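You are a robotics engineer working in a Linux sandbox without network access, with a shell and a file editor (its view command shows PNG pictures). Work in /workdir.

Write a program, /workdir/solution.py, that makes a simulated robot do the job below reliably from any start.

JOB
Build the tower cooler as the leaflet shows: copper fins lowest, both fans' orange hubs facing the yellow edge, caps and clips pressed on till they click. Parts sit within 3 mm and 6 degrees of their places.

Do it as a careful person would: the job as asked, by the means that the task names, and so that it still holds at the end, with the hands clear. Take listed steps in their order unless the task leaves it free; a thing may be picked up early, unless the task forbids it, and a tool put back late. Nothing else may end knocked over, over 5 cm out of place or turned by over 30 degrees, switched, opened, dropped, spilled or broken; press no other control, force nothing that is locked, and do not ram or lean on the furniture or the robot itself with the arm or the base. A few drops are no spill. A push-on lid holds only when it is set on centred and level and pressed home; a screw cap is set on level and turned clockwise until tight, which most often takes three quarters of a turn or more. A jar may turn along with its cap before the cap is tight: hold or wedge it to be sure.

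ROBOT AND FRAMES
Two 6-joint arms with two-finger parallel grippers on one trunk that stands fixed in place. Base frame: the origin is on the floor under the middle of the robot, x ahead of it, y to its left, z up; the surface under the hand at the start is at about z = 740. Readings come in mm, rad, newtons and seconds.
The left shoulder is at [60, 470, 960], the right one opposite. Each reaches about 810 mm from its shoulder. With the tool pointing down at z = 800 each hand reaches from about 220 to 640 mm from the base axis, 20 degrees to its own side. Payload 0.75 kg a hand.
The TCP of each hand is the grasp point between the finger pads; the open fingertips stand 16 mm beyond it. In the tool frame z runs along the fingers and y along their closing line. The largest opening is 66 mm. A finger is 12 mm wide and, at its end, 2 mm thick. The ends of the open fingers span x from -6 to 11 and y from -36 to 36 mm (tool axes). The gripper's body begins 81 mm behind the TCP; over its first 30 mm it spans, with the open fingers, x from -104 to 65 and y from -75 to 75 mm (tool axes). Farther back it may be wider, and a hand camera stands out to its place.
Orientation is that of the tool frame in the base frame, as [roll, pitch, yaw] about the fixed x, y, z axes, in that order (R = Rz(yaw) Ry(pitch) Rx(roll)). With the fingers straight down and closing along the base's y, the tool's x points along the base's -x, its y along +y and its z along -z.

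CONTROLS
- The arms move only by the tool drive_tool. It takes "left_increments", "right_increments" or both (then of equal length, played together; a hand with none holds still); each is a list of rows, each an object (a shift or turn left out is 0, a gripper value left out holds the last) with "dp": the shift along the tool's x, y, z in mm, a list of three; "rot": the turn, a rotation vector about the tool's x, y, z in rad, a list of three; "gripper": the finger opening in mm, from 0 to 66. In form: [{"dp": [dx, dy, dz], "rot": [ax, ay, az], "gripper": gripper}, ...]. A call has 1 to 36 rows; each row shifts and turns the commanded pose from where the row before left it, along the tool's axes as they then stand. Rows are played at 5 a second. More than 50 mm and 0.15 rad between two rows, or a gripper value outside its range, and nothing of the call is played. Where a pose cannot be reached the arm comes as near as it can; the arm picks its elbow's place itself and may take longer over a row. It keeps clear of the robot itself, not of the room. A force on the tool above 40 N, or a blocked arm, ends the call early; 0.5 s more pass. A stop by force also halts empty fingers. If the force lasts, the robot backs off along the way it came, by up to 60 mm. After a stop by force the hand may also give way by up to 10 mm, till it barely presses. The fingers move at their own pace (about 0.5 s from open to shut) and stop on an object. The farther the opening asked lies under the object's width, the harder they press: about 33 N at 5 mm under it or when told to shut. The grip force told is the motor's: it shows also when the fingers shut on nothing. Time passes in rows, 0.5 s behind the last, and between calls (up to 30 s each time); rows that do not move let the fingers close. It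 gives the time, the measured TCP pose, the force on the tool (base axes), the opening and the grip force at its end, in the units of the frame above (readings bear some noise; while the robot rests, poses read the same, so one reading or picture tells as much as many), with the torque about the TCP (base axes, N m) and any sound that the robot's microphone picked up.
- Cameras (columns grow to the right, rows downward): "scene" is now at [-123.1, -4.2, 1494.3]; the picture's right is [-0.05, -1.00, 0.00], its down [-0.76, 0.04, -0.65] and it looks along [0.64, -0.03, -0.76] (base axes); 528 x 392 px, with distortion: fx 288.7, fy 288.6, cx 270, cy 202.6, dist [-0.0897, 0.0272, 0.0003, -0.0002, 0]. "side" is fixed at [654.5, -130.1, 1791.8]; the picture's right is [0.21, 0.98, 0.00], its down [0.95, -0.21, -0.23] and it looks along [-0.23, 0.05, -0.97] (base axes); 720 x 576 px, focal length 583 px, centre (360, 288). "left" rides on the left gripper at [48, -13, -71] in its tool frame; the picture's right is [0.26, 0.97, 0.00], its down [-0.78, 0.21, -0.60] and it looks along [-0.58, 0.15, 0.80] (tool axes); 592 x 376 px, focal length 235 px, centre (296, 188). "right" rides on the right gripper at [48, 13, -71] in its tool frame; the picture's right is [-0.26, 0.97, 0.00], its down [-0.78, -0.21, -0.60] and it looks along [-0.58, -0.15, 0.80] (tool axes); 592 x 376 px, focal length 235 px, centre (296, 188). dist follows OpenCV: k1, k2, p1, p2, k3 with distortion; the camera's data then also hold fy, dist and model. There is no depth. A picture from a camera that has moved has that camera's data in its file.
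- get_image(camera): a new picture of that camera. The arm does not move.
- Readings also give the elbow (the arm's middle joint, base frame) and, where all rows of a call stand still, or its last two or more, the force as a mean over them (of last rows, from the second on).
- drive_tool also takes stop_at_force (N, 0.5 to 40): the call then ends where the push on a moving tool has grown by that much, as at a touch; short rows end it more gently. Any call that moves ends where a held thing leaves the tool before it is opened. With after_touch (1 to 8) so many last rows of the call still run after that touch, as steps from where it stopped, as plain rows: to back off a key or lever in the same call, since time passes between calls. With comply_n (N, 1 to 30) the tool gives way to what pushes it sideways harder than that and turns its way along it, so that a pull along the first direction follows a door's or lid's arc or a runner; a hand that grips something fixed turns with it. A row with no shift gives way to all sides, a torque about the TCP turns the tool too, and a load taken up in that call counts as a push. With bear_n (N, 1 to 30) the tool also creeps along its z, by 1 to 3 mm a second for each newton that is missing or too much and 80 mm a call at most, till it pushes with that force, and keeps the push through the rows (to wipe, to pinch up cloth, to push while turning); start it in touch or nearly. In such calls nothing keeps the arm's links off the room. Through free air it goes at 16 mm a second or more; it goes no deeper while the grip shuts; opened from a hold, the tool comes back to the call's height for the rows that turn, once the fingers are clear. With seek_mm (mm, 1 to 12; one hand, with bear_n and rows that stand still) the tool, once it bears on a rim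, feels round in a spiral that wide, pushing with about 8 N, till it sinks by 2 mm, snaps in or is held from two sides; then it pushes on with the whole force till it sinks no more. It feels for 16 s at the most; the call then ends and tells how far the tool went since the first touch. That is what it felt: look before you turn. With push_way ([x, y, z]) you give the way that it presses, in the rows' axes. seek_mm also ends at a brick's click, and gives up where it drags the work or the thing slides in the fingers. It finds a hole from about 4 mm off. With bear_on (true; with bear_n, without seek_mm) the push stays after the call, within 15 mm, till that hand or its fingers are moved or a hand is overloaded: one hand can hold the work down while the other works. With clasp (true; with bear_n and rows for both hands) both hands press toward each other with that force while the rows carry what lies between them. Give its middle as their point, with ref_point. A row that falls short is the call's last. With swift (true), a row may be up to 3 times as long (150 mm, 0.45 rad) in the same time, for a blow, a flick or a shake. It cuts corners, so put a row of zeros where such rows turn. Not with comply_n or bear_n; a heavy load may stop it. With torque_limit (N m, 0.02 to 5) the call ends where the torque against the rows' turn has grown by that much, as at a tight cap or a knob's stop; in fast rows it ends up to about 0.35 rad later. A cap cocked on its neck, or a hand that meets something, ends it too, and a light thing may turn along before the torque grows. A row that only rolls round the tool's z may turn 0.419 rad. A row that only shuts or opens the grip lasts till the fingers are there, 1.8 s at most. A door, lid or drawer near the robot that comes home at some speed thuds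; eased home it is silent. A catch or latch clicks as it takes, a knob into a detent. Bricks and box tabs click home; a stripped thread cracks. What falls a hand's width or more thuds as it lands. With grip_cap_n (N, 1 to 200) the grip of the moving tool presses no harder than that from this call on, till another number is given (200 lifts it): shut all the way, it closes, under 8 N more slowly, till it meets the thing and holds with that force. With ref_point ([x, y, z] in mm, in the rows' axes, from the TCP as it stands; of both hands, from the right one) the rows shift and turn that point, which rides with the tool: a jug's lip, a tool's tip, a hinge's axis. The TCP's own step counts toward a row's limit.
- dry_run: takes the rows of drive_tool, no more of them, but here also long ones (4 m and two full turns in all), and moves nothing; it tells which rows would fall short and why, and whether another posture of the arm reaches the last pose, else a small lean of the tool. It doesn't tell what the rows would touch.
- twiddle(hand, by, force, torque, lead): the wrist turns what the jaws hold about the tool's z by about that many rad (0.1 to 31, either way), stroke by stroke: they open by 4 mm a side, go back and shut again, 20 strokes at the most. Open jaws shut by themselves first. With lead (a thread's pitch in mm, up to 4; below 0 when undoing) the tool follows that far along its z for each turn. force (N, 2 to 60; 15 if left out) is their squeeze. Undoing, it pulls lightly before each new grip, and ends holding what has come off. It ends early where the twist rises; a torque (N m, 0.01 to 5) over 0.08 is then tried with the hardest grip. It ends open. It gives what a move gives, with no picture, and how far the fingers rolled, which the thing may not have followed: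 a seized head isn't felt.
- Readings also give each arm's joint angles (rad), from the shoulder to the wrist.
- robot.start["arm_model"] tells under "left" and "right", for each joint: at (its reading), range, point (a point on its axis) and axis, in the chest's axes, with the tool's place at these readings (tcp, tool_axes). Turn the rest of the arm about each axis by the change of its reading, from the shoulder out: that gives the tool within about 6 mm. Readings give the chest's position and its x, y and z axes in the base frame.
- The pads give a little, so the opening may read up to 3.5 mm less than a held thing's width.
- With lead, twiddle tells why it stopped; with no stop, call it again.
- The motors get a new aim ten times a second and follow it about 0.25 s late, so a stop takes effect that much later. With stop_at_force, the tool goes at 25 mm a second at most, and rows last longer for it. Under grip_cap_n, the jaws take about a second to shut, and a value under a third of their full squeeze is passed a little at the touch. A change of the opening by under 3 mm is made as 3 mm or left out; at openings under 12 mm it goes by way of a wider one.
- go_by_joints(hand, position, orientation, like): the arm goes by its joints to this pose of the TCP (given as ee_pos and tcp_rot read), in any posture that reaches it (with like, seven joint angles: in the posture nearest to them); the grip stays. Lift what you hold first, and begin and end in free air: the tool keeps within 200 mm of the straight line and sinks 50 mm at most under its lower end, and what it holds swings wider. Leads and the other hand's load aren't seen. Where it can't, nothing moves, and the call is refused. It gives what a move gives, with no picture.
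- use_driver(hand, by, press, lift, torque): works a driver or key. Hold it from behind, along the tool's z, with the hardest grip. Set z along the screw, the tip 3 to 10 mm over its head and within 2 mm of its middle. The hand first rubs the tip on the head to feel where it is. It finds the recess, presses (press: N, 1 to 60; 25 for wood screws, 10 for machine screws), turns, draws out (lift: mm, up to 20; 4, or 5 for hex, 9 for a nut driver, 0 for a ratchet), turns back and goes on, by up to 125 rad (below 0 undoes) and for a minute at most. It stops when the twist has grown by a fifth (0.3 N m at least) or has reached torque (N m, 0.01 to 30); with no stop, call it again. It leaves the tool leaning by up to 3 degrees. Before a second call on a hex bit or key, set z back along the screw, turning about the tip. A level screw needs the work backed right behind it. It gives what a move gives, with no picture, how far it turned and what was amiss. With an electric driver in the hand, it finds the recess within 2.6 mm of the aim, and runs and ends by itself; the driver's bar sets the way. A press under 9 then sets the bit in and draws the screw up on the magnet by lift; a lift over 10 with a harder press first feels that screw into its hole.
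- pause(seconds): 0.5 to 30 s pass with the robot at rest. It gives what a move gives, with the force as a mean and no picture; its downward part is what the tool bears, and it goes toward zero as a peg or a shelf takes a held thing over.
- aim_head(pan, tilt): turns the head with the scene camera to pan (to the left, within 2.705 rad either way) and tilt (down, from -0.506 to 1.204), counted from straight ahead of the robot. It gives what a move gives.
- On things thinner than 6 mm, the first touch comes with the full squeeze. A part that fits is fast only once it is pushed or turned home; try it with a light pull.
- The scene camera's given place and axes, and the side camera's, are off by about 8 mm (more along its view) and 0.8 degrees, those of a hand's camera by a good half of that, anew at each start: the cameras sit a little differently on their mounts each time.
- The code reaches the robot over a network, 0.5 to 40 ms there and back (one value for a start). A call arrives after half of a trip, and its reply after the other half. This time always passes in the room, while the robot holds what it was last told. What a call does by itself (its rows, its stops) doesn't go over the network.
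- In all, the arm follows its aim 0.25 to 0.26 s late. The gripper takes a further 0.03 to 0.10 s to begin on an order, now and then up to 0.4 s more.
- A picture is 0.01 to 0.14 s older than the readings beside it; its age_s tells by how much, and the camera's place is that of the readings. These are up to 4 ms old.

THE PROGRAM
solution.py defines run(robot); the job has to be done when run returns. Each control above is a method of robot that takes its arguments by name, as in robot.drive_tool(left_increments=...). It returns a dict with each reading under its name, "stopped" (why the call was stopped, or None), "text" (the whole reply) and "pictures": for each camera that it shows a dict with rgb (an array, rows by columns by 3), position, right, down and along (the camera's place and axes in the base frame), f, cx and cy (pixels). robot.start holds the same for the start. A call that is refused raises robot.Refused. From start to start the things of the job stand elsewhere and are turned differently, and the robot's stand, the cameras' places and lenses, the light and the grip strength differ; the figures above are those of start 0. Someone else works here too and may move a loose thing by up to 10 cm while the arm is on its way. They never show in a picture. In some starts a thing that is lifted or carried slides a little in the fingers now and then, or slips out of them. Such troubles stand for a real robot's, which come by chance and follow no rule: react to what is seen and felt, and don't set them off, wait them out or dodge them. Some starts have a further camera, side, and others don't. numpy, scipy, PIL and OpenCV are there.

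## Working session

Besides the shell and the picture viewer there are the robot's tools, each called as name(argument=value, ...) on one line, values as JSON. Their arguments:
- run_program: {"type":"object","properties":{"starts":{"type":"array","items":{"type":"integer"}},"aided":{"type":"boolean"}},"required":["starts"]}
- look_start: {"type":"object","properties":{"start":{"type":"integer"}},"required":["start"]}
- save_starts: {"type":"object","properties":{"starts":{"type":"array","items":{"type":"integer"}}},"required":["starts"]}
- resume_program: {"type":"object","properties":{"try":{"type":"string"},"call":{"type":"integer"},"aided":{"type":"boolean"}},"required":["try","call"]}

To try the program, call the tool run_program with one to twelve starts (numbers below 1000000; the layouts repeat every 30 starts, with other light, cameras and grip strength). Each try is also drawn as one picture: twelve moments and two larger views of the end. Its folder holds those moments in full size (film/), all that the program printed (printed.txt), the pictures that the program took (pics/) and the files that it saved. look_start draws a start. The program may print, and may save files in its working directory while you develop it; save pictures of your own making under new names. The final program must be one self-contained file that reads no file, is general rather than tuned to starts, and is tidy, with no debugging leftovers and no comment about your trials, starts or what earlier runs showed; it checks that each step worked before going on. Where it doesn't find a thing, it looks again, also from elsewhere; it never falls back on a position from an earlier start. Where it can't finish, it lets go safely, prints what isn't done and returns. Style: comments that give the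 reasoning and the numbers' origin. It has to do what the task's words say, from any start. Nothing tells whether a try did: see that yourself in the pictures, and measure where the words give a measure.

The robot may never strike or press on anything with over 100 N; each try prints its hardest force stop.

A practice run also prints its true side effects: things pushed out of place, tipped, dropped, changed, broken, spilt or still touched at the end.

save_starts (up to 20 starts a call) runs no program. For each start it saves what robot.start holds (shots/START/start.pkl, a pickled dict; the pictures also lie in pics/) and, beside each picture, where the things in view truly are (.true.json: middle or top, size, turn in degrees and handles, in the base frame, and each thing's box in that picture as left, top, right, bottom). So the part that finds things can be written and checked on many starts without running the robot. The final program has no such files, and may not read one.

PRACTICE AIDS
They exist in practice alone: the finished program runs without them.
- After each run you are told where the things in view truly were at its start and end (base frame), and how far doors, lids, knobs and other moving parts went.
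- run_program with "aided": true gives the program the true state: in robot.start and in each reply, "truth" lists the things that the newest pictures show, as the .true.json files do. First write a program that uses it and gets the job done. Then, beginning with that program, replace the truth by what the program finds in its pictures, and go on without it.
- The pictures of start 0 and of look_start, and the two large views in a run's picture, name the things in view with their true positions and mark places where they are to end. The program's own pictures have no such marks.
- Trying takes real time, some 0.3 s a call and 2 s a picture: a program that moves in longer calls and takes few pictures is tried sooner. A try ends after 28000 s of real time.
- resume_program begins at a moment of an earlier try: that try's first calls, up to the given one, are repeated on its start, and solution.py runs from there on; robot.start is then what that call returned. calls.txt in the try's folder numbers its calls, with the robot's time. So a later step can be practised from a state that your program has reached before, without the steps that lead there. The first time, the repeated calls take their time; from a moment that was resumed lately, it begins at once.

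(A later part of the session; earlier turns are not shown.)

```bash
cd /workdir && cat src/g_world.py src/h_bench.py
```

```text
# ======================================================================================
# The bench: where the parts lie.  The same sightings teach the arms' errors, because a part
# that lies still has to appear in one place, level, from every posture of both arms.
# ======================================================================================
COUNTS = {"core": 1, "cradle": 1, "cover": 1, "copper": 2, "aluminium": 4, "fan": 2, "clip": 2, "cap": 4}
ERROR_SPREAD = np.array([0.012, 0.012, 0.012, 0.035, 0.03, 0.07, 6, 3, 4, 1, 1, 1, 0.005, 0.005, 0.005])
READING_SPREAD = np.array([0.4, 0.4, 0.4, 0.004, 0.004, 0.004])     # what these errors leave unexplained
HALF_TURN = turn(z=np.pi)


class Sighting:
    def __init__(self, picture, kind, fit):
        self.arm, self.q, self.kind, self.share = picture.arm, picture.q, kind, fit.share
        self.seen = inv(picture.camera) @ fit.pose
        self.hub = hub_vote(picture, fit.pose) if kind == "fan" else 0.0
        # Blur makes a part look a little larger or smaller, so its distance is less sure than the fit says.
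        along = np.r_[carry(inv(fit.pose), picture.eye), 0, 0, 0] * 0.012
        self.variance = inv(fit.info + np.diag([1e-4] * 3 + [1.0] * 3)) + np.outer(along, along)

    @property
    def pose(self):
        return self.arm.pose_at(self.q) @ self.arm.mount @ self.seen

    def turn_like(self, pose):
        """All but the core look the same after half a turn, and a cap after any."""
        if self.kind == "cap":
            self.seen = self.seen @ turn(z=heading(pose) - heading(self.pose))
        elif self.kind != "core" and self.pose[:3, 0] @ pose[:3, 0] < 0:
            flip = np.array([-1, -1, 1, -1, -1, 1])
            self.seen, self.hub, self.variance = self.seen @ HALF_TURN, -self.hub, self.variance * np.outer(flip, flip)

    def linearise(self, pose):
        """The miss against this pose, and its change with each of the arm's errors."""
        frames = [shift(*self.arm.errors[6:9]) @ T for T in self.arm.chain(self.q + self.arm.errors[:6])]
        here = frames[-1] @ step(self.arm.errors[9:]) @ self.arm.mount @ self.seen
        axes = np.array([T[:3, k] for T, k in zip(frames, JOINT_AXES)] + list(frames[-1][:3, :3].T))
        pivots = np.array([T[:3, 3] for T in frames[:6] + frames[-1:] * 3])
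        turns = np.c_[np.cross(axes, here[:3, 3] - pivots), axes]
        shifts = np.c_[np.vstack([np.eye(3), axes[6:]]), np.zeros((6, 3))]
        twists = np.vstack([turns[:6], shifts, turns[6:]])
        return offset(pose, here), (twists.reshape(-1, 3) @ pose[:3, :3]).reshape(-1, 6).T


class Stay:
    """A part's time in one place, with the sightings of it there."""

    def __init__(self, kind, pose, sightings=()):
        self.kind, self.pose, self.sightings = kind, pose, list(sightings)
        self.height = TABLE + 3 if kind == "cap" else RESTS[kind][0][2, 3]
        self.flat = kind not in ("cap", "clip")     # whether it is known to lie level at that height
        self.failed = []                            # the hand's poses, in its frame, that did not take it

    @property
    def evidence(self):
        return sum(s.share - 0.55 for s in self.sightings)

    @property
    def hub(self):
        return sum(s.hub for s in self.sightings)

    @property
    def doubtful(self):
        """It takes two or three sightings to be sure of a part, and a sight of a fan's face."""
        return self.evidence < 0.6 or (self.kind == "fan" and abs(self.hub) < 0.3)

    def settle(self):
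        """Round the pose off to the way that the part must be lying."""
        if self.hub < 0:
            self.pose = self.pose @ HALF_TURN
        above = self.pose[2, 3] - TABLE
        if self.kind == "cap" and above < 12.5:       # on the mat, or on something 8 mm thick
            self.pose = level(self.pose, TABLE + 8 * (above > 3.8))
        elif self.kind not in ("cap", "clip") and not self.flat and lean(self.pose) < 3 * DEG:
            self.height = min((TABLE, self.height), key=lambda z: abs(z - self.pose[2, 3]))
            self.flat = abs(self.height - self.pose[2, 3]) < 4

    def rest_error(self):
        """How far the pose is from lying as its kind lies, in deviations, and the derivative."""
        up, usual = self.pose[2, :3], UP if self.kind == "cap" else RESTS[self.kind][0][2, :3]
        tilt = 0.003 if self.flat or self.kind == "cap" else 0.07 if self.kind == "clip" else 0.3
        spread = np.array([1.0 if self.flat else 10.0, tilt, tilt, tilt])
        J = np.zeros((4, 6))
        J[0, :3], J[1:, 3:] = up, np.cross(np.eye(3), up)
        return np.r_[self.pose[2, 3] - self.height, up - usual] / spread, J / spread[:, None]


def adjust(arms, stays, rounds=4):
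    """Least squares over the stays' poses and the errors of both arms or none; outliers fade out."""
    size = 15 * len(arms) + 6 * len(stays)
    for _ in range(rounds):
        H, g = np.zeros((size, size)), np.zeros(size)
        for k, arm in enumerate(arms):
            own = np.arange(15 * k, 15 * k + 15)
            H[own, own] += ERROR_SPREAD ** -2
            g[own] += arm.errors / ERROR_SPREAD ** 2
        for k, stay in enumerate(stays):
            own = 15 * len(arms) + np.arange(6 * k, 6 * k + 6)
            miss, J = stay.rest_error()
            H[np.ix_(own, own)] += J.T @ J + 1e-6 * np.eye(6)
            g[own] += J.T @ miss
            for s in stay.sightings:
                s.turn_like(stay.pose)
                miss, J = s.linearise(stay.pose)
                W = inv(s.variance + J[:, 9:] * READING_SPREAD ** 2 @ J[:, 9:].T)
                W /= 1 + miss @ W @ miss / 10
                J, both = (np.c_[J, -np.eye(6)], np.r_[15 * arms.index(s.arm) + np.arange(15), own]) if arms else (-np.eye(6), own)
                H[np.ix_(both, both)] += J.T @ W @ J
                g[both] += J.T @ W @ miss
        change = -np.linalg.solve(H, g)
        for k, arm in enumerate(arms):
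            arm.errors = arm.errors + change[15 * k:15 * k + 15]
        for stay, d in zip(stays, change[15 * len(arms):].reshape(-1, 6)):
            stay.pose = stay.pose @ step(d)


def grouped(sightings, gate):
    """Sightings of one kind that agree within gate(kind) become one stay."""
    stays = []
    for s in sorted(sightings, key=lambda s: -s.share):
        pose = s.pose
        if s.kind != "clip":        # along the line of sight to the height at which it should be
            eye, height = (s.arm.pose_at(s.q) @ s.arm.mount)[:3, 3], Stay(s.kind, pose).height
            pose = shift(*eye + (pose[:3, 3] - eye) * (height - eye[2]) / (pose[2, 3] - eye[2])) @ turn(z=heading(pose))
        period = 2 * np.pi if s.kind in ("core", "clip") else np.pi
        near = [(norm(stay.pose[:2, 3] - pose[:2, 3]), k) for k, stay in enumerate(stays) if stay.kind == s.kind
                and (s.kind == "cap" or abs(wrap(heading(stay.pose, 1) - heading(pose, 1), period)) < 0.35)]
        if near and min(near)[0] < gate(s.kind):
            stays[min(near)[1]].sightings.append(s)
        else:
            stays.append(Stay(s.kind, pose, [s]))
    return stays


def reconciled(arms, sightings):
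    """Before the arms are known, only the parts that exist once can be matched between pictures."""
    sure = [s for s in sightings if s.kind not in ("fan", "cap", "clip")]
    adjust(arms, grouped(sure, lambda kind: 90 if COUNTS[kind] == 1 else 0), 6)
    adjust(arms, grouped(sure, lambda kind: 25))
    stays = grouped(sightings, lambda kind: 11 if kind == "cap" else 15)
    adjust(arms, stays)
    return stays
# Views that cover the bench: (x, y, the way the camera looks).  The second set looks from other
# sides, for what the first one missed.
VIEWS = [{"right": [(300, -110, 0.2), (420, -110, 0.2), (540, -110, 0.2), (670, -110, 0.2), (670, -380, 0.2), (540, -380, 0.2),
                    (420, -380, 0.2), (300, -380, 0.2), (400, -270, 1.7), (450, -80, 1.7), (520, -380, -1.2)],
          "left": [(300, 170, -0.2), (420, 170, -0.2), (540, 170, -0.2), (620, 60, -0.2), (400, 20, -1.8), (430, 250, 1.0)]},
         {"right": [(x, y, yaw) for y, yaw in ((-480, -1.0), (-330, 1.2), (-180, -0.6), (-30, 1.2)) for x in (290, 430, 570, 690)],
          "left": [(x, y, yaw) for y, yaw in ((300, -1.2), (120, 0.6)) for x in (300, 450, 600)]}]
CELL = BENCH[1, 0] - BENCH[0, 0]
GRID = len(set(BENCH[:, 1])), len(set(BENCH[:, 0]))
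NOWHERE = np.zeros(GRID, bool)


def cells(points):
    """Row and column of the bench's grid under each point."""
    index = np.clip(np.rint((points[..., 1::-1] - BENCH[0, 1::-1]) / CELL), 0, np.subtract(GRID, 1)).astype(int)
    return index[..., 0], index[..., 1]


def corners_of(kind, pose):
    return carry(pose, np.vstack([corners for _, _, corners in SHAPES[kind].solids]))


def footprint(kind, pose, margin=0.0):
    """The grid cells under a part."""
    mask = np.zeros(GRID, np.uint8)
    cv2.fillConvexPoly(mask, cv2.convexHull(np.array(cells(corners_of(kind, pose))[::-1], np.int32).T.copy()), 1)
    return cv2.dilate(mask, cv2.getStructuringElement(cv2.MORPH_ELLIPSE, (2 * round(margin / CELL) + 1,) * 2)) > 0


def middle(part):
    corners = corners_of(part.kind, part.pose)
    return (corners.min(0) + corners.max(0)) / 2


def believed(stays):
    """The best attested stays of each kind.  Larger parts go first, and what would stand
    inside one of them is some detail of it."""
    chosen = []
    for kind, count in COUNTS.items():
        taken = np.zeros(GRID, bool)
        for part in chosen:
            if part.kind != "cover" or kind == "fan":
                taken |= footprint(part.kind, part.pose, 20 if kind == "fan" and part.kind in ("copper", "aluminium") else 0)
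        candidates = [s for s in stays if s.kind == kind and (kind == "clip" or not taken[cells(middle(s))])]
        chosen += sorted(candidates, key=lambda s: -s.evidence)[:count]
    return chosen


class Bench:
    """The parts that are still loose, the tower, and where the mat is bare."""

    def __init__(self, robot):
        self.arms = [Arm(robot, "left"), Arm(robot, "right")]
        self.loose = []
        self.lost = []                  # parts that are not where they were
        self.core = None
        self.sited = False              # whether the core stands where it is to be built on
        self.built = []                 # (kind, pose on the core) of what has been put on
        self.tower = SHAPES["core"]
        self.mat = np.zeros(GRID, bool)

    def other(self, arm):
        return self.arms[arm is self.arms[0]]

    def shape_of(self, part):
        return self.tower if part is self.core else SHAPES[part.kind]

    def standing(self, but=None):
        return [part for part in self.loose + [self.core] if part not in (None, but)]

    def add_to_tower(self, kind, seat):
        """The more play a part has on the tower, the less its edges say about where the rods are."""
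        self.built.append((kind, seat))
        self.tower = Shape().add(self.tower).add(SHAPES[kind], seat, {"cap": 1.0, "cover": 0.5, "cradle": 0.5}.get(kind, 0.1))

    def take_away(self, part):
        """What lay with bare mat all round it leaves bare mat."""
        self.loose.remove(part)
        under = footprint(part.kind, part.pose, 12 if part.kind == "fan" else 8)
        around = footprint(part.kind, part.pose, 20) & ~under
        for other in self.standing():
            around &= ~footprint(other.kind, other.pose, 8)
        if around.any() and self.mat[around].mean() > 0.85:
            self.mat |= under

    def lose(self, part):
        """Note that a part has to be looked for; returns the trouble to be raised."""
        if part in self.loose:
            self.take_away(part)
        self.lost.append(part)
        return Trouble("the %s is not where it was" % part.kind)

    def note_mat(self, picture):
        pixels = picture.project(BENCH + TABLE * UP)
        bare = cv2.erode(colours(picture)["mat"].astype(np.uint8), np.ones((2, 2), np.uint8))
        self.mat |= (picture.shows(pixels) & (picture.at(bare, pixels) > 0)).reshape(GRID)

    def look(self, arm):
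        picture = arm.look()
        self.note_mat(picture)
        return picture

    def view(self, arm, target, distance, yaw=None):
        """A picture of a place, or None if the arm cannot get one."""
        pose = arm.viewpoint(np.asarray(target, float), distance, yaw)
        if pose is not None and arm.load is None:
            self.other(arm).park()
            arm.travel(pose, grip=0)
            return arm.look()

    def nearest_arm(self, place):
        return min(self.arms, key=lambda arm: (arm.load is not None, norm(place - arm.shoulder)))

    def closer_views(self, part, k):
        """Two views from either side of a part; the larger k, the more from the side."""
        place = middle(part)
        return [(self.nearest_arm(place), place + side * 50 * part.pose[:3, 1], 260, side * (0.4 + 0.5 * k)) for side in (-1, 1)]

    def wide_views(self, views):
        return [(arm, (x, y, TABLE), 370, yaw) for arm in self.arms[::-1] for x, y, yaw in views[arm.side]]

    # ---- finding everything
    def survey(self):
        """Look over the whole bench, and again closely at whatever stays doubtful."""
        pictures, sightings = [], []

        def take(views):
            for picture in filter(None, (self.view(*view) for view in views)):
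                pictures.append(picture)
                sightings.extend(Sighting(picture, kind, fit) for kind, fit in parts_in(picture) + caps_in(picture))
            return believed(reconciled(self.arms, sightings))

        for views in VIEWS:
            parts = take(self.wide_views(views))
            for k in range(3):
                closer = [view for part in parts if part.doubtful for view in self.closer_views(part, k)]
                parts = take(closer) if closer else parts
            if len(parts) == sum(COUNTS.values()) and not any(part.doubtful for part in parts):
                break
        for picture in pictures:
            picture.camera = picture.arm.pose_at(picture.q) @ picture.arm.mount
            self.note_mat(picture)
        for part in parts:
            print("   survey", part.kind, part.pose[:3, 3], round(lean(part.pose) / DEG), round(part.evidence, 2), round(part.hub, 2))
            part.settle()
            if part.kind == "cap" and any(p.kind == "cover" and footprint(p.kind, p.pose)[cells(middle(part))] for p in parts):
                part.pose = level(part.pose, TABLE + PLATE)
        # What has not been seen is searched for one by one, beginning in the middle of the bench.
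        self.lost = [Stay(kind, shift(450, -100, TABLE)) for kind in COUNTS for _ in range(COUNTS[kind] - sum(p.kind == kind for p in parts))]
        self.core = next(part for part in parts + self.lost if part.kind == "core")
        self.loose = [part for part in parts if part is not self.core]

    # ---- finding one part again
    def strays(self, picture, part):
        """Sightings of this part's kind that no known part accounts for."""
        kind, others = part.kind, self.standing(part)

        def unknown(fit):
            place = corners_of(kind, fit.pose).mean(0)
            return not any(norm(corners_of(kind, p.pose).mean(0) - place) < 14 if p.kind == kind else
                           self.shape_of(p).depth(carry(inv(p.pose), place[None]))[0] > 0 for p in others)

        if kind == "cap":       # a sighting does not tell its height, so the known caps are blanked out
            for pose in [p.pose for p in others if p.kind == kind] + [self.core.pose @ seat for k, seat in self.built if k == kind]:
                picture.blind |= picture.outline(SHAPES[kind], pose, 2)
            fits = [fit for _, fit in caps_in(picture)]
        else:
            fits = ([fit for _, fit in parts_in(picture, [kind]) if unknown(fit)]
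                    or [fit for _, fit in parts_in(picture, [kind], True) if unknown(fit)])
        return [Sighting(picture, kind, fit) for fit in fits]

    def examine(self, part, sighting):
        """Whether further views bear out this sighting of a lost part; if so it gets its new pose."""
        stay = Stay(part.kind, sighting.pose, [sighting])
        stay.flat = False
        for k in range(3):
            for picture in filter(None, (self.view(*view) for view in self.closer_views(stay, k))):
                misses = [(norm(picture.project(s.pose[:3, 3]) - picture.project(stay.pose[:3, 3])), s) for s in self.strays(picture, part)]
                stay.sightings += [s for miss, s in sorted(misses, key=lambda item: item[0])[:1] if miss < 25]
                adjust([], [stay])
            print("   examine", part.kind, stay.pose[:3, 3], round(lean(stay.pose) / DEG), len(stay.sightings), round(stay.evidence, 2))
            if len(stay.sightings) <= k + 1:
                return False
            if not stay.doubtful:
                break
        stay.settle()
        part.pose, part.height, part.flat, part.failed = stay.pose, stay.height, stay.flat, []
        return True

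    def find_again(self, part, everywhere=True):
        """Look for a lost part, first around its last place; whether it was found."""
        last, tried = part.pose[:3, 3] * (1, 1, 0) + TABLE * UP, []
        views = [(self.nearest_arm(last), last, 340, yaw) for yaw in (None, 1.0, -1.0)]
        views += [view for more in VIEWS if everywhere for view in self.wide_views(more)]
        for picture in filter(None, (self.view(*view) for view in views)):
            self.note_mat(picture)
            if part is self.core and self.built:        # its colours are covered up by now
                if self.measure(picture, part, 110, range(-40, 41, 10), least=0.6):
                    return True
                continue
            for sighting in self.strays(picture, part):
                if sum(norm(sighting.pose[:2, 3] - place) < 20 for place in tried) < 2:
                    tried.append(sighting.pose[:2, 3])
                    if self.examine(part, sighting):
                        self.loose += [part] * (part is not self.core)
                        return True
        return False

    # ---- finding one part exactly
    def measure(self, picture, part, reach, turns=(0,), screens=(), least=0.5):
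        """Update a part's pose from a picture, if at least this share of its edges is found."""
        screens = list(screens) + [(self.shape_of(p), p.pose) for p in self.standing(part) if norm(p.pose[:3, 3] - part.pose[:3, 3]) < 160]
        if part.kind == "cap":
            fit = cap_near(picture, part.pose, reach)
        else:
            start, spread = ((level(part.pose, part.height), (10, 10, 1.5, 0.004, 0.004, 0.1)) if part.flat else
                             (part.pose, (4, 6, 6, 0.06, 0.04, 0.08)))
            fit = picture.find(self.shape_of(part), [turned(start, a * DEG) for a in turns], reach, spread, screens)
        print("   measure", part.kind, round(fit.share, 2), round(fit.seen), offset(part.pose, fit.pose) * (1, 1, 1, 57, 57, 57),
              "" if part.kind == "cap" else painted(picture, PAINT[part.kind], fit.pose)[:, 0])
        if fit.share > least:
            part.pose = fit.pose
        return fit.share > least
```

```bash
cd /workdir && cat src/d_picture.py src/f_sight.py
```

```text
# ======================================================================================
# Pictures: a shape's pose is found by laying its edges on the picture's edges.
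# ======================================================================================
class Fit:
    """A pose, how well the picture pins it down (information matrix, in its own axes), the
    share of its visible edges that were found, and how much edge was visible."""

    def __init__(self, pose, info, share, seen):
        self.pose, self.info, self.share, self.seen = pose, info, share, seen


class Picture:
    """A hand camera's picture.  Poses go in and out in the frame in which `camera` is given."""

    def __init__(self, data, camera):
        self.rgb = np.asarray(data["rgb"])
        self.focal = float(data["f"])
        self.centre = np.array([data["cx"], data["cy"]], float) - 0.5
        self.size = np.array(self.rgb.shape[1::-1])
        self.camera = camera
        self.image = cv2.GaussianBlur(self.rgb.astype(np.float32), (0, 0), 0.6)
        self.blind = np.zeros(self.rgb.shape[:2], np.uint8)
        self.slopes = [cv2.Sobel(self.image, -1, *d) / 8 for d in ((1, 0), (0, 1))]
        # Most of a picture is plain, so the median slope measures the grain.
        self.faint = max(4.0, 3.5 * float(np.median(norm(self.slopes[0][::3, ::3], axis=2))))
        self.edge_maps = None
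        self.arm = self.q = None    # who took it, and at which joint readings

    @property
    def eye(self):
        return self.camera[:3, 3]

    def project(self, points):
        X = (np.asarray(points, float) - self.eye) @ self.camera[:3, :3]
        return X[..., :2] / np.maximum(X[..., 2:], 1.0) * self.focal + self.centre

    def on_plane(self, pixels, z):
        """Where the rays through these pixels meet the level z."""
        p = (np.asarray(pixels, float) - self.centre) / self.focal
        rays = np.concatenate([p, np.ones_like(p[..., :1])], -1) @ self.camera[:3, :3].T
        return self.eye + rays * (z - self.eye[2]) / np.minimum(rays[..., 2:], -1e-3)

    def at(self, layer, pixels):
        p = np.clip(np.rint(pixels), 0, self.size - 1).astype(int)
        return layer[p[..., 1], p[..., 0]]

    def shows(self, pixels):
        return ((pixels > 2) & (pixels < self.size - 3)).all(-1) & (self.at(self.blind, pixels) == 0)

    def outline(self, shape, pose, grow=0):
        """A mask of where a shape appears."""
        mask = np.zeros_like(self.blind)
        for _, _, corners in shape.solids:
            X = carry(pose, corners)
            X = X[(X - self.eye) @ self.camera[:3, 2] > 2]
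            if len(X) > 2:
                hull = cv2.convexHull(np.rint(np.clip(self.project(X), -2e4, 2e4)).astype(np.int32))
                cv2.fillConvexPoly(mask, hull, 1)
        return cv2.dilate(mask, np.ones((2 * grow + 1,) * 2, np.uint8))

    def edges_of(self, shape, pose, screens=(), whole=False):
        """The shape's edge points that face the camera and aren't behind a screen (shape, pose);
        unless whole, only those in the clear part of the picture."""
        e = shape.seen_from(carry(inv(pose), self.eye))
        if not whole:
            e = e[self.shows(self.project(carry(pose, e[:, :3])))]
        for other, other_pose in screens:
            back = inv(other_pose)
            e = e[~other.hides(carry(back, self.eye), carry(back @ pose, e[:, :3]), 0.6)]
        return e

    def linearise(self, e, pose):
        """Pixels, normals, and the pixels' motion along the normals per motion of the pose."""
        T = inv(self.camera) @ pose
        X = carry(T, e[:, :3])
        X[:, 2] = np.maximum(X[:, 2], 1.0)
        pixels = self.project(carry(pose, e[:, :3]))
        along = unit(self.project(carry(pose, e[:, :3] + 0.1 * e[:, 3:6])) - pixels)
        normals = np.c_[along[:, 1], -along[:, 0]]
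        g = self.focal / X[:, 2:] * np.c_[normals, -(normals * X[:, :2]).sum(1) / X[:, 2]] @ T[:3, :3]
        return pixels, normals, np.c_[g, np.cross(e[:, :3], g)]

    def edges_near(self, pixels, normals, reach):
        """Offsets and merits of the three strongest colour steps along each normal."""
        s = np.arange(-reach - 1, reach + 1.01, 0.5)
        line = pixels[:, None] + normals[:, None] * s[:, None]
        beside = np.c_[-normals[:, 1], normals[:, 0]][:, None]
        profile = sum(cv2.remap(self.image, (line + a * beside).astype(np.float32), None, cv2.INTER_LINEAR,
                                borderMode=cv2.BORDER_REPLICATE) for a in (-1.2, 0, 1.2)) / 3
        slope = norm(profile[:, 2:] - profile[:, :-2], axis=2)
        a, b, c = slope[:, :-2], slope[:, 1:-1], slope[:, 2:]
        peaks = np.where((b > a) & (b >= c), b, 0)
        places = s[2:-2] + np.clip(0.25 * (a - c) / np.minimum(a - 2 * b + c, -1e-6), -0.25, 0.25)
        best = np.argsort(-peaks, 1)[:, :3]
        peaks = np.take_along_axis(peaks, best, 1)
        merit = peaks ** 3 / (peaks ** 3 + self.faint ** 3) * np.sqrt(peaks / (peaks[:, :1] + 1e-6))
        return np.take_along_axis(places, best, 1), merit

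    def fit(self, shape, pose, spread, reaches=(4, 2.5, 1.5), screens=(), expected=None):
        """Refine a pose.  `spread` is how far it may lie from `expected` (six deviations or an
        information matrix).  Each edge point is drawn to the steps near it, ever more choosily."""
        prior = np.diag(np.asarray(spread, float) ** -2) if np.ndim(spread) == 1 else spread
        expected = pose if expected is None else expected
        for reach in reaches:
            e = self.edges_of(shape, pose, screens)
            if len(e) < 8:
                return Fit(pose, np.zeros((6, 6)), 0.0, 0.0)
            pixels, normals, J = self.linearise(e, pose)
            places, merit = self.edges_near(pixels, normals, reach)
            x, x0 = np.zeros(6), offset(expected, pose)
            for width in np.geomspace(0.6 * reach, 0.3 * reach, 6):
                pull = merit * np.exp(-0.5 * ((places - (J @ x)[:, None]) / width) ** 2)
                total = pull.sum(1)
                # Neighbouring points err alike, so each counts as if it were off by twice the width.
                weight = e[:, 13] * total / (total + 0.2) / (2 * width) ** 2
                info = J.T @ (J * weight[:, None])
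                x = np.linalg.solve(info + prior, J.T @ (weight * (pull * places).sum(1) / (total + 1e-9)) - prior @ x0)
            pose = pose @ step(x)
        found = (merit * np.exp(-0.5 * ((places - (J @ x)[:, None]) / 0.8) ** 2)).max(1)
        return Fit(pose, info, float(found @ e[:, 13] / e[:, 13].sum()), float(e[:, 13].sum()))

    def maps(self):
        """For eight directions: how clearly an edge with that normal passes near each pixel."""
        if self.edge_maps is None:
            gx, gy = self.slopes
            xx, xy, yy = (gx * gx).sum(2), (gx * gy).sum(2), (gy * gy).sum(2)
            self.edge_maps = []
            for a in np.arange(8) * np.pi / 8:
                energy = np.cos(a) ** 2 * xx + np.sin(2 * a) * xy + np.sin(a) ** 2 * yy
                clear = energy / (energy + (1.3 * self.faint) ** 2) * (energy / (xx + yy + 1e-3)) ** 3
                clear = cv2.dilate(clear.astype(np.float32), np.ones((2, 2), np.uint8), anchor=(0, 0))
                self.edge_maps.append(cv2.GaussianBlur(clear, (0, 0), 0.9))
            self.edge_maps = np.array(self.edge_maps)
        return self.edge_maps

    def search(self, shape, poses, reach, screens=(), keep=3):
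        """Slide each of the poses level, up to `reach` either way; the best few, best first."""
        maps, found = self.maps(), []
        for pose in poses:
            e = self.edges_of(shape, pose, screens, whole=True)
            if len(e) < 8:
                continue
            e = e[::len(e) // 140 + 1]
            _, normals, _ = self.linearise(e, pose)
            way = np.rint(np.arctan2(normals[:, 1], normals[:, 0]) * 8 / np.pi).astype(int) % 8
            pitch = 1.6 * norm(pose[:3, 3] - self.eye) / self.focal
            ticks = np.arange(-int(reach / pitch), int(reach / pitch) + 1) * pitch
            slides = np.stack(np.meshgrid(ticks, ticks, [0.0]), -1).reshape(-1, 3)
            pixels = self.project(carry(pose, e[:, :3]) + slides[:, None])
            p = np.clip(np.rint(pixels - 0.5), 0, self.size - 1).astype(int)
            # A point out of sight neither proves nor disproves the pose.
            scores = np.where(self.shows(pixels), maps[way, p[..., 1], p[..., 0]], 0.25) @ e[:, 13] / e[:, 13].sum()
            for _ in range(2):
                i = scores.argmax()
                found.append((scores[i], shift(*slides[i]) @ pose))
                scores[norm(slides - slides[i], axis=1) < 2.5 * pitch] = -1
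        found.sort(key=lambda item: -item[0])
        return [pose for _, pose in found[:keep]]

    def find(self, shape, poses, reach, spread, screens=(), keep=3):
        """Search, refine the best few, and take the one that shows most edge."""
        fits = [self.fit(shape, pose, spread, screens=screens) for pose in self.search(shape, poses, reach, screens, keep)]
        return max(fits, key=lambda f: f.share * f.seen ** 0.3, default=Fit(poses[0], np.zeros((6, 6)), 0.0, 0.0))


def camera_mount(data, opening, nominal):
    """The camera's true pose in the tool frame, from where the dark fingers appear.  The mount
    is off by about 4.5 mm and 0.45 degrees, which is much for a grasp."""
    picture, fingers = Picture(data, nominal), finger_shape(opening)

    def outline_at(pose):
        eye = carry(inv(pose), picture.eye)
        e = picture.edges_of(fingers, pose)
        sides = [((eye - e[:, :3]) * e[:, k:k + 3]).sum(1) > 0 for k in (6, 9)]
        return e[sides[0] != sides[1]]

    pose = np.eye(4)
    bright = cv2.GaussianBlur(np.log(picture.image.sum(2) + 30), (0, 0), 1.5)
    for reach, pitch in ((15, 1.5), (3, 0.6)):
        e = outline_at(pose)
        _, normals, J = picture.linearise(e, pose)
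        outward = 2 * pitch * normals * np.sign((J[:, :3] * (e[:, 6:9] + e[:, 9:12])).sum(1))[:, None]
        ticks = np.arange(-reach, reach + 0.01, pitch)
        slides = np.stack(np.meshgrid(ticks, ticks, ticks), -1).reshape(-1, 3)
        pixels = picture.project(carry(pose, e[:, :3]) + slides[:, None])
        contrast = np.clip(picture.at(bright, pixels + outward) - picture.at(bright, pixels - outward), -0.5, 0.7)
        pose = shift(*slides[contrast.mean(1).argmax()]) @ pose
    rim = Shape()
    rim.edges = outline_at(pose)
    fit = picture.fit(rim, pose, (5, 5, 5, 0.006, 0.006, 0.006), expected=np.eye(4))
    return inv(fit.pose) @ nominal, fit.share


# ======================================================================================
# Sighting parts anywhere in a picture: colours propose, edges decide.
# ======================================================================================
MAT = np.array([83.0, 142.0, 148.0])    # the mat's usual colour serves as the white balance


@functools.lru_cache(1)
def colours(picture):
    """Masks by name.  Hue is in degrees, saturation runs to 1 and value to 255."""
    def split(rgb):
        h, s, v = cv2.split(cv2.cvtColor(rgb, cv2.COLOR_RGB2HSV))
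        return h, s, v, (h > 165) & (h < 200) & (s > 0.3) & (v > 50) & (picture.blind == 0)

    rgb = picture.image
    mat = split(rgb)[3]
    if mat.sum() > 1500:
        rgb = (rgb * MAT / np.median(rgb[mat], axis=0)).astype(np.float32)
    h, s, v, mat = split(rgb)
    warmth = (rgb[..., 0] - rgb[..., 2]) / (v + 1)
    copper = (h >= 11) & (h < 34) & (s > 0.38) & (v > 45)
    dark = (v < 55) | ((v < 110) & (s < 0.3))
    return {"mat": mat, "copper": copper, "dark": dark, "frame": dark | copper,
            "red": ((h > 340) | (h < 11)) & (s > 0.35) & (v > 45),
            "yellow": (h > 38) & (h < 75) & (s > 0.42) & (v > 110),
            "blue": (h > 208) & (h < 245) & (s > 0.42) & (v > 55),
            "pale": (v > 125) & (s < 0.25) & (warmth < 0.1)}


def lattice(xs, ys, zs):
    return np.stack(np.meshgrid(xs, ys, zs), -1).reshape(-1, 3).astype(float)


def ring(x, y, z):
    points = lattice(np.linspace(-x, x, 6), np.linspace(-y, y, 5), z)
    return points[(np.abs(points[:, 0]) == x) | (np.abs(points[:, 1]) == y)]


def plate_paint(colour):
    return [(colour, True, lattice((-34, -25, -8, 8, 25, 34), (-16, -5, 5, 16), PLATE)), (colour, False, ring(47, 29, 4))]


# For each kind: (colour, whether it must be there or must not, points in the part's frame).
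PAINT = {
    "copper": plate_paint("copper"), "aluminium": plate_paint("pale"), "cover": plate_paint("blue"),
    "cradle": [("pale", True, lattice((-38, -10, 10, 38), (-45, -18, 18, 45), 17)), ("pale", False, ring(53, 60, 11))],
    "core": [("copper", True, lattice((-32, 0, 32), (-13, 13), BLOCK_TOP)),
             ("yellow", True, lattice(np.linspace(-54, 54, 7), -51.5, 16)),
             ("dark", True, lattice((-57, 57), (-38, 34, 47), 16))],
    "fan": [("frame", True, np.vstack([lattice((-35, -18, 0, 18, 35), (-8, 8), 78), lattice((-35, 35), (-8, 8), (4, 14, 66))])),
            ("frame", False, np.vstack([ring(46, 18, 82), ring(46, 18, 0)]))],
    "clip": [("red", True, np.vstack([lattice(0, np.linspace(-47, 47, 7), 20), lattice(0, 0, (4, 8, 12))])),
             ("red", False, np.vstack([lattice(0, (-45, -25, 0, 25, 45), 33), lattice(0, (-30, -18, 18, 30), 6)]))]}
# How each kind is found lying: packs lie on pegs in a tray, a clip on its side, where the
# socket props it up by 6 degrees.  Each is (pose, turn after which it looks the same).
RESTS = {"copper": (shift(z=TABLE + 15), np.pi), "aluminium": (shift(z=TABLE + 15), np.pi),
         "cover": (shift(z=TABLE), np.pi), "cradle": (shift(z=TABLE), np.pi), "core": (shift(z=TABLE), 2 * np.pi),
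         "fan": (shift(z=TABLE), np.pi), "clip": (shift(z=TABLE + 10) @ turn(y=96 * DEG), 2 * np.pi)}
# The least share of edges and agreement of colours at which a sighting is believed.
PROOF = {"core": (0.66, 0.7), "cradle": (0.73, 0.72), "copper": (0.76, 0.8), "aluminium": (0.75, 0.82),
         "cover": (0.75, 0.8), "fan": (0.65, 0.7), "clip": (0.64, 0.82)}
BENCH = lattice(np.arange(170, 800, 4), np.arange(-640, 520, 4), 0)


def painted(picture, patches, pose, slides=np.zeros((1, 3))):
    """For each slide of the pose, how well each patch agrees; what is out of sight counts half."""
    scores = []
    for colour, wanted, points in patches:
        pixels = picture.project(carry(pose, points) + slides[:, None])
        scores.append(np.where(picture.shows(pixels), picture.at(colours(picture)[colour], pixels) == wanted, 0.5).mean(1))
    return np.array(scores)


def proposals(picture, kind, rest, period, least):
    """Poses on the bench at which the colours look like this kind, best first."""
    patches, found = PAINT[kind], []
    colour, _, points = patches[0]
    pixels = picture.project(BENCH + (0, 0, carry(rest, points)[0, 2]))
    seeds = BENCH[picture.shows(pixels) & picture.at(cv2.dilate(colours(picture)[colour].astype(np.uint8), np.ones((3, 3))) > 0, pixels)]
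    for yaw in np.arange(0, period - 0.01, 10 * DEG):
        pose = turn(z=yaw) @ rest
        middle = shift(*-carry(pose, points).mean(0)[:2]) @ pose
        slides = seeds[painted(picture, [(colour, True, points[::3])], middle, seeds)[0] > 0.65]
        scores = painted(picture, patches, middle, slides)
        good = (scores[0] > 0.7) & (scores.min(0) > 0.45) & (scores.mean(0) > least)
        found += [(score, slide, middle) for score, slide in zip(scores.mean(0)[good], slides[good])]
    found.sort(key=lambda item: -item[0])
    kept = []
    for score, slide, middle in found:
        if len(kept) < 7 and all(norm(slide - other) > 24 for other, _ in kept):
            kept.append((slide, shift(*slide) @ middle))
    return [pose for _, pose in kept]


def turned(pose, angle, about=(0, 0, 0)):
    """The pose turned about the vertical through one of its points."""
    pivot = carry(pose, about)
    return shift(*pivot) @ turn(z=angle) @ shift(*-pivot) @ pose


def parts_in(picture, kinds=PROOF, tumbled=False):
    """(kind, fit) for every part of these kinds that the picture shows well.  What has tumbled
    may lie higher or lower than usual, or lean on something."""
    found = []
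    for kind in kinds:
        shape, (least_share, least_paint) = SHAPES[kind], PROOF[kind]
        spread = (8, 15, 8, 0.15, 0.15, 0.15) if kind == "clip" else (15, 15, 8, 0.03, 0.03, 0.15)
        tilts = [np.eye(4)]
        if tumbled:
            spread, least_paint = (15, 15, 15, 0.25, 0.25, 0.25), least_paint - 0.08
            tilts += [turn(x=0.3), turn(x=-0.3), turn(y=0.25), turn(y=-0.25)]
        for pose in proposals(picture, kind, *RESTS[kind], least_paint - 0.04):
            fit = picture.find(shape, [turned(pose, a * DEG) @ tilt for a in (-8, 0, 8) for tilt in tilts], 7, spread, keep=1 + len(tilts))
            if tumbled:
                fit = picture.fit(shape, fit.pose, spread)
            in_view = fit.seen / picture.edges_of(shape, fit.pose, whole=True)[:, 13].sum()
            if fit.share > least_share and in_view > 0.55 and painted(picture, PAINT[kind], fit.pose).mean() > least_paint:
                found.append((kind, fit))
    found.sort(key=lambda item: -item[1].share)
    return [(kind, fit) for i, (kind, fit) in enumerate(found)
            if not any(kind == k and norm(f.pose[:3, 3] - fit.pose[:3, 3]) < 22 for k, f in found[:i])]


def caps_in(picture):
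    """Fits for the pale blobs of a cap's size.  Each pins down only the line of sight."""
    pale = colours(picture)["pale"].astype(np.uint8)
    count, labels, stats, middles = cv2.connectedComponentsWithStats(pale)
    thickness = cv2.distanceTransform(pale, cv2.DIST_L2, 5)
    found = []
    for i in np.flatnonzero(stats[1:, cv2.CC_STAT_AREA] > 10) + 1:
        x, y, w, h, area = stats[i]
        place = picture.on_plane(middles[i], TABLE + 12)
        sight = place - picture.eye
        scale = sight @ picture.camera[:3, 2] / picture.focal                 # mm per pixel
        size = area * scale ** 2 * (unit(sight) @ picture.camera[:3, 2])      # a cap shows 113 to 180 square mm
        radius = thickness[y:y + h, x:x + w][labels[y:y + h, x:x + w] == i].max() * scale
        if (65 < size < 300 and radius > 3.8 and area > 0.5 * w * h and picture.shows(np.array([[x, y], [x + w, y + h]])).all()
                and (place[:2] > BENCH[0, :2]).all() and (place[:2] < BENCH[-1, :2]).all()):
            info = np.zeros((6, 6))
            info[:3, :3] = (np.eye(3) - np.outer(unit(sight), unit(sight))) / (1.0 + scale) ** 2
            found.append(("cap", Fit(shift(*place - 10 * UP), info, 0.8, 1.0)))
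    return found


def tilt_of(pose):
    """Degrees: 0 for what is upright, 90 for what lies on its side, 180 for what is upside down."""
    return 90 * round(lean(pose) / (90 * DEG))


def cap_at(place, tilt, yaw=0.0):
    """The pose of a cap with its middle at this place."""
    return shift(*place) @ turn(z=yaw) @ turn(y=tilt * DEG) @ shift(z=-6)


def cap_merit(picture, fit):
    """From above, a cap on its side is nearly a square.  But its highlights run along its
    axis, and its open end is dark."""
    pose, eye = fit.pose, carry(inv(fit.pose), picture.eye) - (0, 0, 6)
    facing = unit(eye)[2]
    grey = picture.image.sum(2)
    side = carry(pose, 6 * unit(eye * (1, 1, 0)) + lattice((-2, 0, 2), (-2, 0, 2), (3, 5, 7, 9)))
    axis = unit(picture.project(side[0] + pose[:3, 2]) - picture.project(side[0]))
    slopes = np.stack([picture.at(slope, picture.project(side)).sum(1) for slope in picture.slopes], 1)
    stripes = 1 - 2 * ((slopes @ axis) ** 2).sum() / ((slopes ** 2).sum() + 1) if abs(facing) < 0.7 else 0.0
    end = 12.3 * (facing > 0)
    centre = picture.at(grey, picture.project(carry(pose, lattice((-1, 1), (-1, 1), end)))).mean()
    rim = picture.at(grey, picture.project(carry(pose, np.c_[circle(0, 0, 4.4), np.full(20, end)]))).mean()
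    hole = np.clip((0.85 - centre / (rim + 1)) / 0.15, -1, 1) if abs(facing) > 0.4 else 0.0
    return fit.share + 0.12 * min(stripes, 0.3) - 0.1 * np.sign(facing) * hole


def cap_near(picture, expected, reach):
    """The fit of a cap near the expected one, however it lies."""
    shape, place, fits = SHAPES["cap"], carry(expected, (0, 0, 6)), []
    yaw = heading(expected, 1) - np.pi / 2
    for tilt, turns in ((0, 1), (180, 1), (90, 12)):
        spread = (8, 8, 8, 0.3 if tilt == 90 else 0.01, 0.01, 0.01)
        for pose in picture.search(shape, [cap_at(place, tilt, yaw + k * np.pi / 6) for k in range(turns)], reach, keep=1 + turns):
            fits.append(picture.fit(shape, pose, spread, (2.5, 1.5, 1.2)))
    fit = max(fits, key=lambda fit: cap_merit(picture, fit) + 0.06 * (fit.pose[:3, 2] @ expected[:3, 2] > 0.8))
    # So small a thing tells its distance badly, but it rests as expected, on the mat, or on a plate 8 mm thick.
    pixel, tilt, yaw = picture.project(carry(fit.pose, (0, 0, 6))), tilt_of(fit.pose), heading(fit.pose, 1) - np.pi / 2
    spread = (0.3, 5, 5, 0.1, 0.01, 0.01) if tilt == 90 else (5, 5, 0.3, 0.01, 0.01, 0.01)
    fits = [picture.fit(shape, cap_at(picture.on_plane(pixel, z), tilt, yaw), spread, (1.5, 1.2)) for z in (place[2], TABLE + 6, TABLE + 14)]
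    print("   heights", [round(fit.share, 2) for fit in fits], round(place[2] - TABLE - 6))
    return max(fits, key=lambda fit: fit.share + 0.04 * (fit is fits[0]))


def hub_vote(picture, pose):
    """Positive if this fan's orange hub is on its -y face, negative if on the other; 0 if the
    picture cannot tell."""
    eye = carry(inv(pose), picture.eye) - (0, 0, 40)
    side = np.sign(eye[1])
    facing = (abs(eye[1]) - 12.5) / norm(eye)
    pixels = picture.project(carry(pose, lattice((-5, 0, 5), 12 * side, (35, 40, 45))))
    if facing < 0.15 or not picture.shows(pixels).all():
        return 0.0
    orange = picture.at(colours(picture)["copper"], pixels).mean()
    return -side * facing * (2 * orange - 0.5)
```

```bash
cd /workdir && cat src/e_arm.py
```

```text
# ======================================================================================
# The arms.  Link sizes and joint ranges are those of robot.start["arm_model"].
# ======================================================================================
TABLE = 740.0
CRUISE = TABLE + 140    # hands and loads travel above this: the finished tower is 126 high
UPPER_ARM, FOREARM, HAND, ELBOW_BEND = 305.85, 300.0, 199.75, 0.19596
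REACH = 598.0           # of the wrist's centre, a little short of the stretched arm
# The robot keeps these points of a hand (x, y, z in the tool frame) at least so far ahead of its
# trunk, unless they are above it; both from dry runs.
TRUNK_LIMITS, TRUNK_TOP = np.array([(0, 0, 15, 175), (0, 75, -90, 175), (0, -75, -90, 175), (0, 0, -HAND, 210)]), 1040.0
JOINT_AXES = (2, 1, 1, 2, 1, 2)
JOINT_RANGES = np.array([[-2.9, -1.7, 0.1, -2.9, 0.15, -2.9], [2.9, 1.22, 3.0, 2.9, 2.1, 2.9]])
# A joint stands still until its aim is this far ahead of it (measured by coming to the same
# pose from both sides).
PLAY = np.array([3.5, 11.5, 6.0, 2.5, 1.0, 4.5]) * 1e-3

STIFFNESS = np.array([87, 290, 190, 77, 200, 40]) * 1e3     # N mm per rad, from the joints' lag under a known pull


class Trouble(Exception):
    """Something did not go as planned; the step is begun again from what can be seen."""


class Failure(Exception):
    """The job cannot be finished."""


def pose_from(position, axes):
    T = shift(*position)
    T[:3, :3] = Rotation.from_matrix(axes).as_matrix()
    return T


def camera_pose(data):
    return pose_from(data["position"], np.c_[data["right"], data["down"], data["along"]])


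def pointing_down(yaw, pitch=0.0):
    """The tool's axes when its camera looks toward `yaw` and its tips swing that way by `pitch`."""
    return turn(z=yaw) @ turn(y=np.pi - pitch)


def sag(q):
    """How far the joints hang from their aims under the arm's own weight (measured)."""
    return np.array([0, 6 + 15 * np.sin(q[1] + ELBOW_BEND) + 6 * np.sin(q[1] + q[2]), 8.5, 0, -2, 0]) * 1e-3


class Arm:
    """Poses are true ones: `errors` (six joint zeros, a shift of the shoulder and a misfit of the
    hand, all learnt from pictures) stand between them and the joint readings q."""

    def __init__(self, robot, side):
        self.robot, self.side = robot, side
        self.shoulder = np.array([60.0, 470.0 if side == "left" else -470.0, 960.0])
        self.errors = np.zeros(15)
        self.load = None        # the part in the fingers
        self.grasp = None       # that part's pose in the tool frame
        self.held = None        # and the pose that was planned
        self.hold = None        # how it is held
        self.picture = None     # the first picture with it
        self.clicked = False    # whether a click was heard since this was last cleared
        self.read(robot.pause(seconds=0.5))
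        self.aim, self.grip = self.q - sag(self.q), self.opening     # what the motors were last told
        data = robot.get_image(camera=side)["pictures"][side]
        self.told_mount = inv(self.chain(self.q)[-1]) @ camera_pose(data)
        self.mount, self.mount_share = camera_mount(data, self.opening, self.told_mount)

    def read(self, reply):
        self.reply = reply
        self.clicked |= bool(re.search("heard:.*(snap|click)", reply["text"]))
        axes = Rotation.from_euler("xyz", reply[self.side + "_tcp_rot"]).as_matrix()
        self.q = self.inverse(pose_from(reply[self.side + "_ee_pos"], axes))
        self.opening = reply[self.side + "_gripper_width"]

    # ---- kinematics
    def chain(self, q):
        """The frames of the six joints and of the tool."""
        waist = shift(*self.shoulder) @ turn(z=q[0])
        shoulder = waist @ turn(y=q[1] + ELBOW_BEND)
        elbow = shoulder @ shift(z=UPPER_ARM) @ turn(y=q[2] - ELBOW_BEND)
        forearm = elbow @ turn(z=q[3])
        wrist = forearm @ shift(z=FOREARM) @ turn(y=q[4])
        hand = wrist @ turn(z=q[5])
        return waist, shoulder, elbow, forearm, wrist, hand, hand @ shift(z=HAND)

    def inverse(self, T):
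        w = T[:3, 3] - HAND * T[:3, 2] - self.shoulder
        d, waist, rise = norm(w), np.arctan2(w[1], w[0]), np.arctan2(np.hypot(w[0], w[1]), w[2])
        upper = rise - np.arccos(np.clip((UPPER_ARM ** 2 + d * d - FOREARM ** 2) / (2 * UPPER_ARM * d), -1, 1))
        fore = rise + np.arccos(np.clip((FOREARM ** 2 + d * d - UPPER_ARM ** 2) / (2 * FOREARM * d), -1, 1))
        M = (turn(z=waist) @ turn(y=fore))[:3, :3].T @ T[:3, :3]
        return np.array([waist, upper - ELBOW_BEND, fore - upper + ELBOW_BEND, np.arctan2(M[1, 2], M[0, 2]),
                         np.arccos(np.clip(M[2, 2], -1, 1)), np.arctan2(M[2, 1], -M[2, 0])])

    def pose_at(self, q):
        return shift(*self.errors[6:9]) @ self.chain(q + self.errors[:6])[-1] @ step(self.errors[9:])

    @property
    def pose(self):
        return self.pose_at(self.q)

    def joints_for(self, T):
        return self.inverse(shift(*-self.errors[6:9]) @ T @ inv(step(self.errors[9:]))) - self.errors[:6]

    def stretch(self, T):
        """How far the wrist's centre is from the shoulder at this pose."""
        return norm(T[:3, 3] - HAND * T[:3, 2] - self.shoulder - self.errors[6:9])

    def reaches(self, T, spare=0.0):
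        """`spare` is kept in hand for corrections: mm of reach, and a hundredth as many rad."""
        x, _, z = carry(T, TRUNK_LIMITS[:, :3]).T
        if self.stretch(T) > REACH - spare or ((x < TRUNK_LIMITS[:, 3] + spare) & (z < TRUNK_TOP)).any():
            return False
        q = self.joints_for(T)
        return bool((q > JOINT_RANGES[0] + spare / 100).all() and (q < JOINT_RANGES[1] - spare / 100).all())

    def drawn_in(self, T):
        """The pose moved level toward the shoulder as far as is needed to reach it."""
        w = T[:3, 3] - HAND * T[:3, 2] - self.shoulder - self.errors[6:9]
        excess = norm(w[:2]) - np.sqrt(max((REACH - 3) ** 2 - w[2] ** 2, 1.0))
        return shift(*-unit(w[:2]) * max(excess, 0.0)) @ T

    def strain(self, q, force):
        """How far the joints' aims must lead for the fingertips to exert this force."""
        frames = self.chain(q)
        tips = carry(frames[-1], TIP)
        return np.array([np.cross(tips - T[:3, 3], force) @ T[:3, k] for T, k in zip(frames, JOINT_AXES)]) / STIFFNESS

    # ---- motion
    def drive(self, aims, grip=None, delay=0):
        """Send joint aims as rows, and a new opening after `delay` of them.  A call that ends early
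        or falls short leaves the aim unknown."""
        T, rows, firsts = self.chain(self.aim)[-1], [], []
        for q in aims:
            firsts.append(len(rows))
            goal, excess = self.chain(q)[-1], np.inf
            while excess > 1:
                d = offset(T, goal)
                excess = max(norm(d[:3]) / 48, norm(d[3:]) / 0.145, 1)
                d = np.r_[(d[:3] / excess).round(1), (d[3:] / excess).round(3)]     # so that rounding cannot add up
                rows.append({"dp": d[:3].tolist(), "rot": d[3:].tolist()})
                T = T @ step(d)
        if grip is not None:
            rows[firsts[delay]]["gripper"] = self.grip = float(grip)
        self.aim = self.inverse(T)
        for i in range(0, len(rows), 36):
            self.read(self.robot.drive_tool(**{self.side + "_increments": rows[i:i + 36]}))
            if self.reply["stopped"] or "out of reach" in self.reply["text"]:
                self.aim = self.q - sag(self.q)
                raise Trouble("the %s arm %s" % (self.side, (self.reply["stopped"] or "fell short").split(";")[0]))
        if self.load is not None and not self.holds_on():
            raise Trouble("the %s has left the fingers" % self.load.kind)

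    def holds_on(self):
        return self.opening > 0.6 * self.hold.width - 1

    def follow(self, path, grip=None, free=True, delay=0, press=0.0):
        """Go through these joint readings, pressing down with so many newtons.  A joint that has to move
        or to press is aimed ahead by its play; any other at the middle of it, where friction holds it still."""
        lead, aims, strain = np.zeros(6), [], self.strain(path[0], -press * UP)
        for before, q in zip([self.q] + path, path):
            lead = np.clip(lead + (q - before) / 1e-3, -1, 1)
            aims.append(q - sag(q) + strain + np.clip(np.rint(lead * 0.7) + strain / 0.01, -1, 1) * PLAY)
        self.drive(aims + [aims[-1]] * (len(aims) > 2), grip, delay)
        if free:
            # What is left over in free air shows that the robot's aim isn't quite where we take it to be.
            self.aim = self.aim + 0.7 * np.clip(self.q - path[-1], -0.03, 0.03) * (np.abs(lead) > 0.7)

    def paced(self, corners, pace):
        """Rows along a chain of joint readings, at most `pace` mm and pace / 320 rad each."""
        corners = np.array(corners)
        poses = [self.chain(q)[-1] for q in corners]
        steps = [max(norm(d[:3]), 320 * norm(d[3:]), 1e-6) for d in map(offset, poses, poses[1:])]
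        way = np.r_[0, np.cumsum(steps)]
        n = int(np.ceil(way[-1] / pace))
        speed = np.minimum(1, np.minimum(np.arange(n + 2) + 1, n + 2 - np.arange(n + 2)) / 3) if n > 1 else np.ones(1)
        speed = np.insert(speed, len(speed) // 2, np.ones(max(0, int(np.ceil(way[-1] / pace - speed.sum())))))
        marks = np.cumsum(speed) / speed.sum() * way[-1]
        return list(np.array([np.interp(marks, way, column) for column in corners.T]).T)

    def straight(self, A, B):
        """Joint readings along the straight way from A to B."""
        d = offset(A, B)
        n = int(max(norm(d[:3]) / 8, norm(d[3:]) / 0.05)) + 1
        return [self.joints_for(self.drawn_in(A @ step(d * k / n))) if k < n else self.joints_for(B) for k in range(1, n + 1)]

    def move(self, *poses, pace=25.0, grip=None, free=True):
        """Go in straight lines through these poses."""
        if not self.reaches(poses[-1], -5):
            raise Trouble("the %s arm cannot reach a pose" % self.side)
        corners = [self.q]
        for A, B in zip((self.pose,) + poses, poses):
            corners += self.straight(A, B)
        if np.abs(np.diff(corners, axis=0)).max() > 0.5:
            raise Trouble("the %s wrist would have to flip" % self.side)
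        self.follow(self.paced(corners, pace), grip, free)

    def set_grip(self, opening):
        self.drive([self.aim] * 4, opening)

    def lowest(self, T):
        """The height of the lowest point of the hand or its load."""
        points = hand_points(self.opening)
        if self.load is not None:
            points = np.vstack([points] + [carry(self.grasp, corners) for _, _, corners in SHAPES[self.load.kind].solids])
        return carry(T, points)[:, 2].min()

    def raised(self, T, floor=CRUISE):
        return self.drawn_in(shift(z=max(0.0, floor - self.lowest(T))) @ T)

    def travel(self, T, grip=None, floor=CRUISE):
        """Rise, swing over by the joints (which keeps the wrist inside its range), and come down."""
        if not self.reaches(T, -5):
            raise Trouble("the %s arm cannot reach a pose" % self.side)
        here = self.pose
        start, end = self.raised(here, floor), self.raised(T, floor)
        q0, q1 = self.joints_for(start), self.joints_for(end)
        over = [self.joints_for(self.raised(self.pose_at(q0 + (q1 - q0) * t), floor)) for t in np.linspace(0, 1, 13)[1:]]
        corners = [self.q] + self.straight(here, start) + over + self.straight(end, T)
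        path = self.paced(corners, 40.0 if self.load is None else 30.0)
        # The fingers move only when they are clear of everything.
        self.follow(path, grip, delay=next((k for k, q in enumerate(path) if self.lowest(self.pose_at(q)) > floor - 15), 0))

    def park(self):
        """Fold up beside the work, where the other arm never comes."""
        rest = shift(270, self.shoulder[1] * 1.1, 960) @ pointing_down(0.0)
        if norm(self.pose[:3, 3] - rest[:3, 3]) > 60:
            self.travel(rest)

    # ---- looking
    def look(self):
        data = self.robot.get_image(camera=self.side)["pictures"][self.side]
        self.q = self.inverse(camera_pose(data) @ inv(self.told_mount))
        picture = Picture(data, self.pose @ self.mount)
        picture.blind = picture.outline(finger_shape(self.opening), self.pose, 3)
        picture.arm, picture.q = self, self.q
        return picture

    def viewpoint(self, target, distance, yaw=None, pitch=0.0, floor=CRUISE):
        """A pose that shows `target` in the clear band above the fingers, as nearly as wished."""
        outward = np.arctan2(*(np.asarray(target[:2]) - self.shoulder[:2])[::-1])
        ray = self.mount[:3, :3] @ unit([0.0, -0.46, 1.0])
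        for more in np.arange(0, 60, 5) * DEG:
            for share in (1.0, 0.6, 0.3, 0.0):
                T = pointing_down(outward + share * wrap((outward if yaw is None else yaw) - outward), pitch + more)
                sight = T[:3, :3] @ ray
                T[:3, 3] = target - distance * sight - T[:3, :3] @ self.mount[:3, 3]
                T[:3, 3] += sight * max(0.0, floor - self.lowest(T)) / sight[2]
                if self.reaches(T, 3):
                    return T
        return None
```

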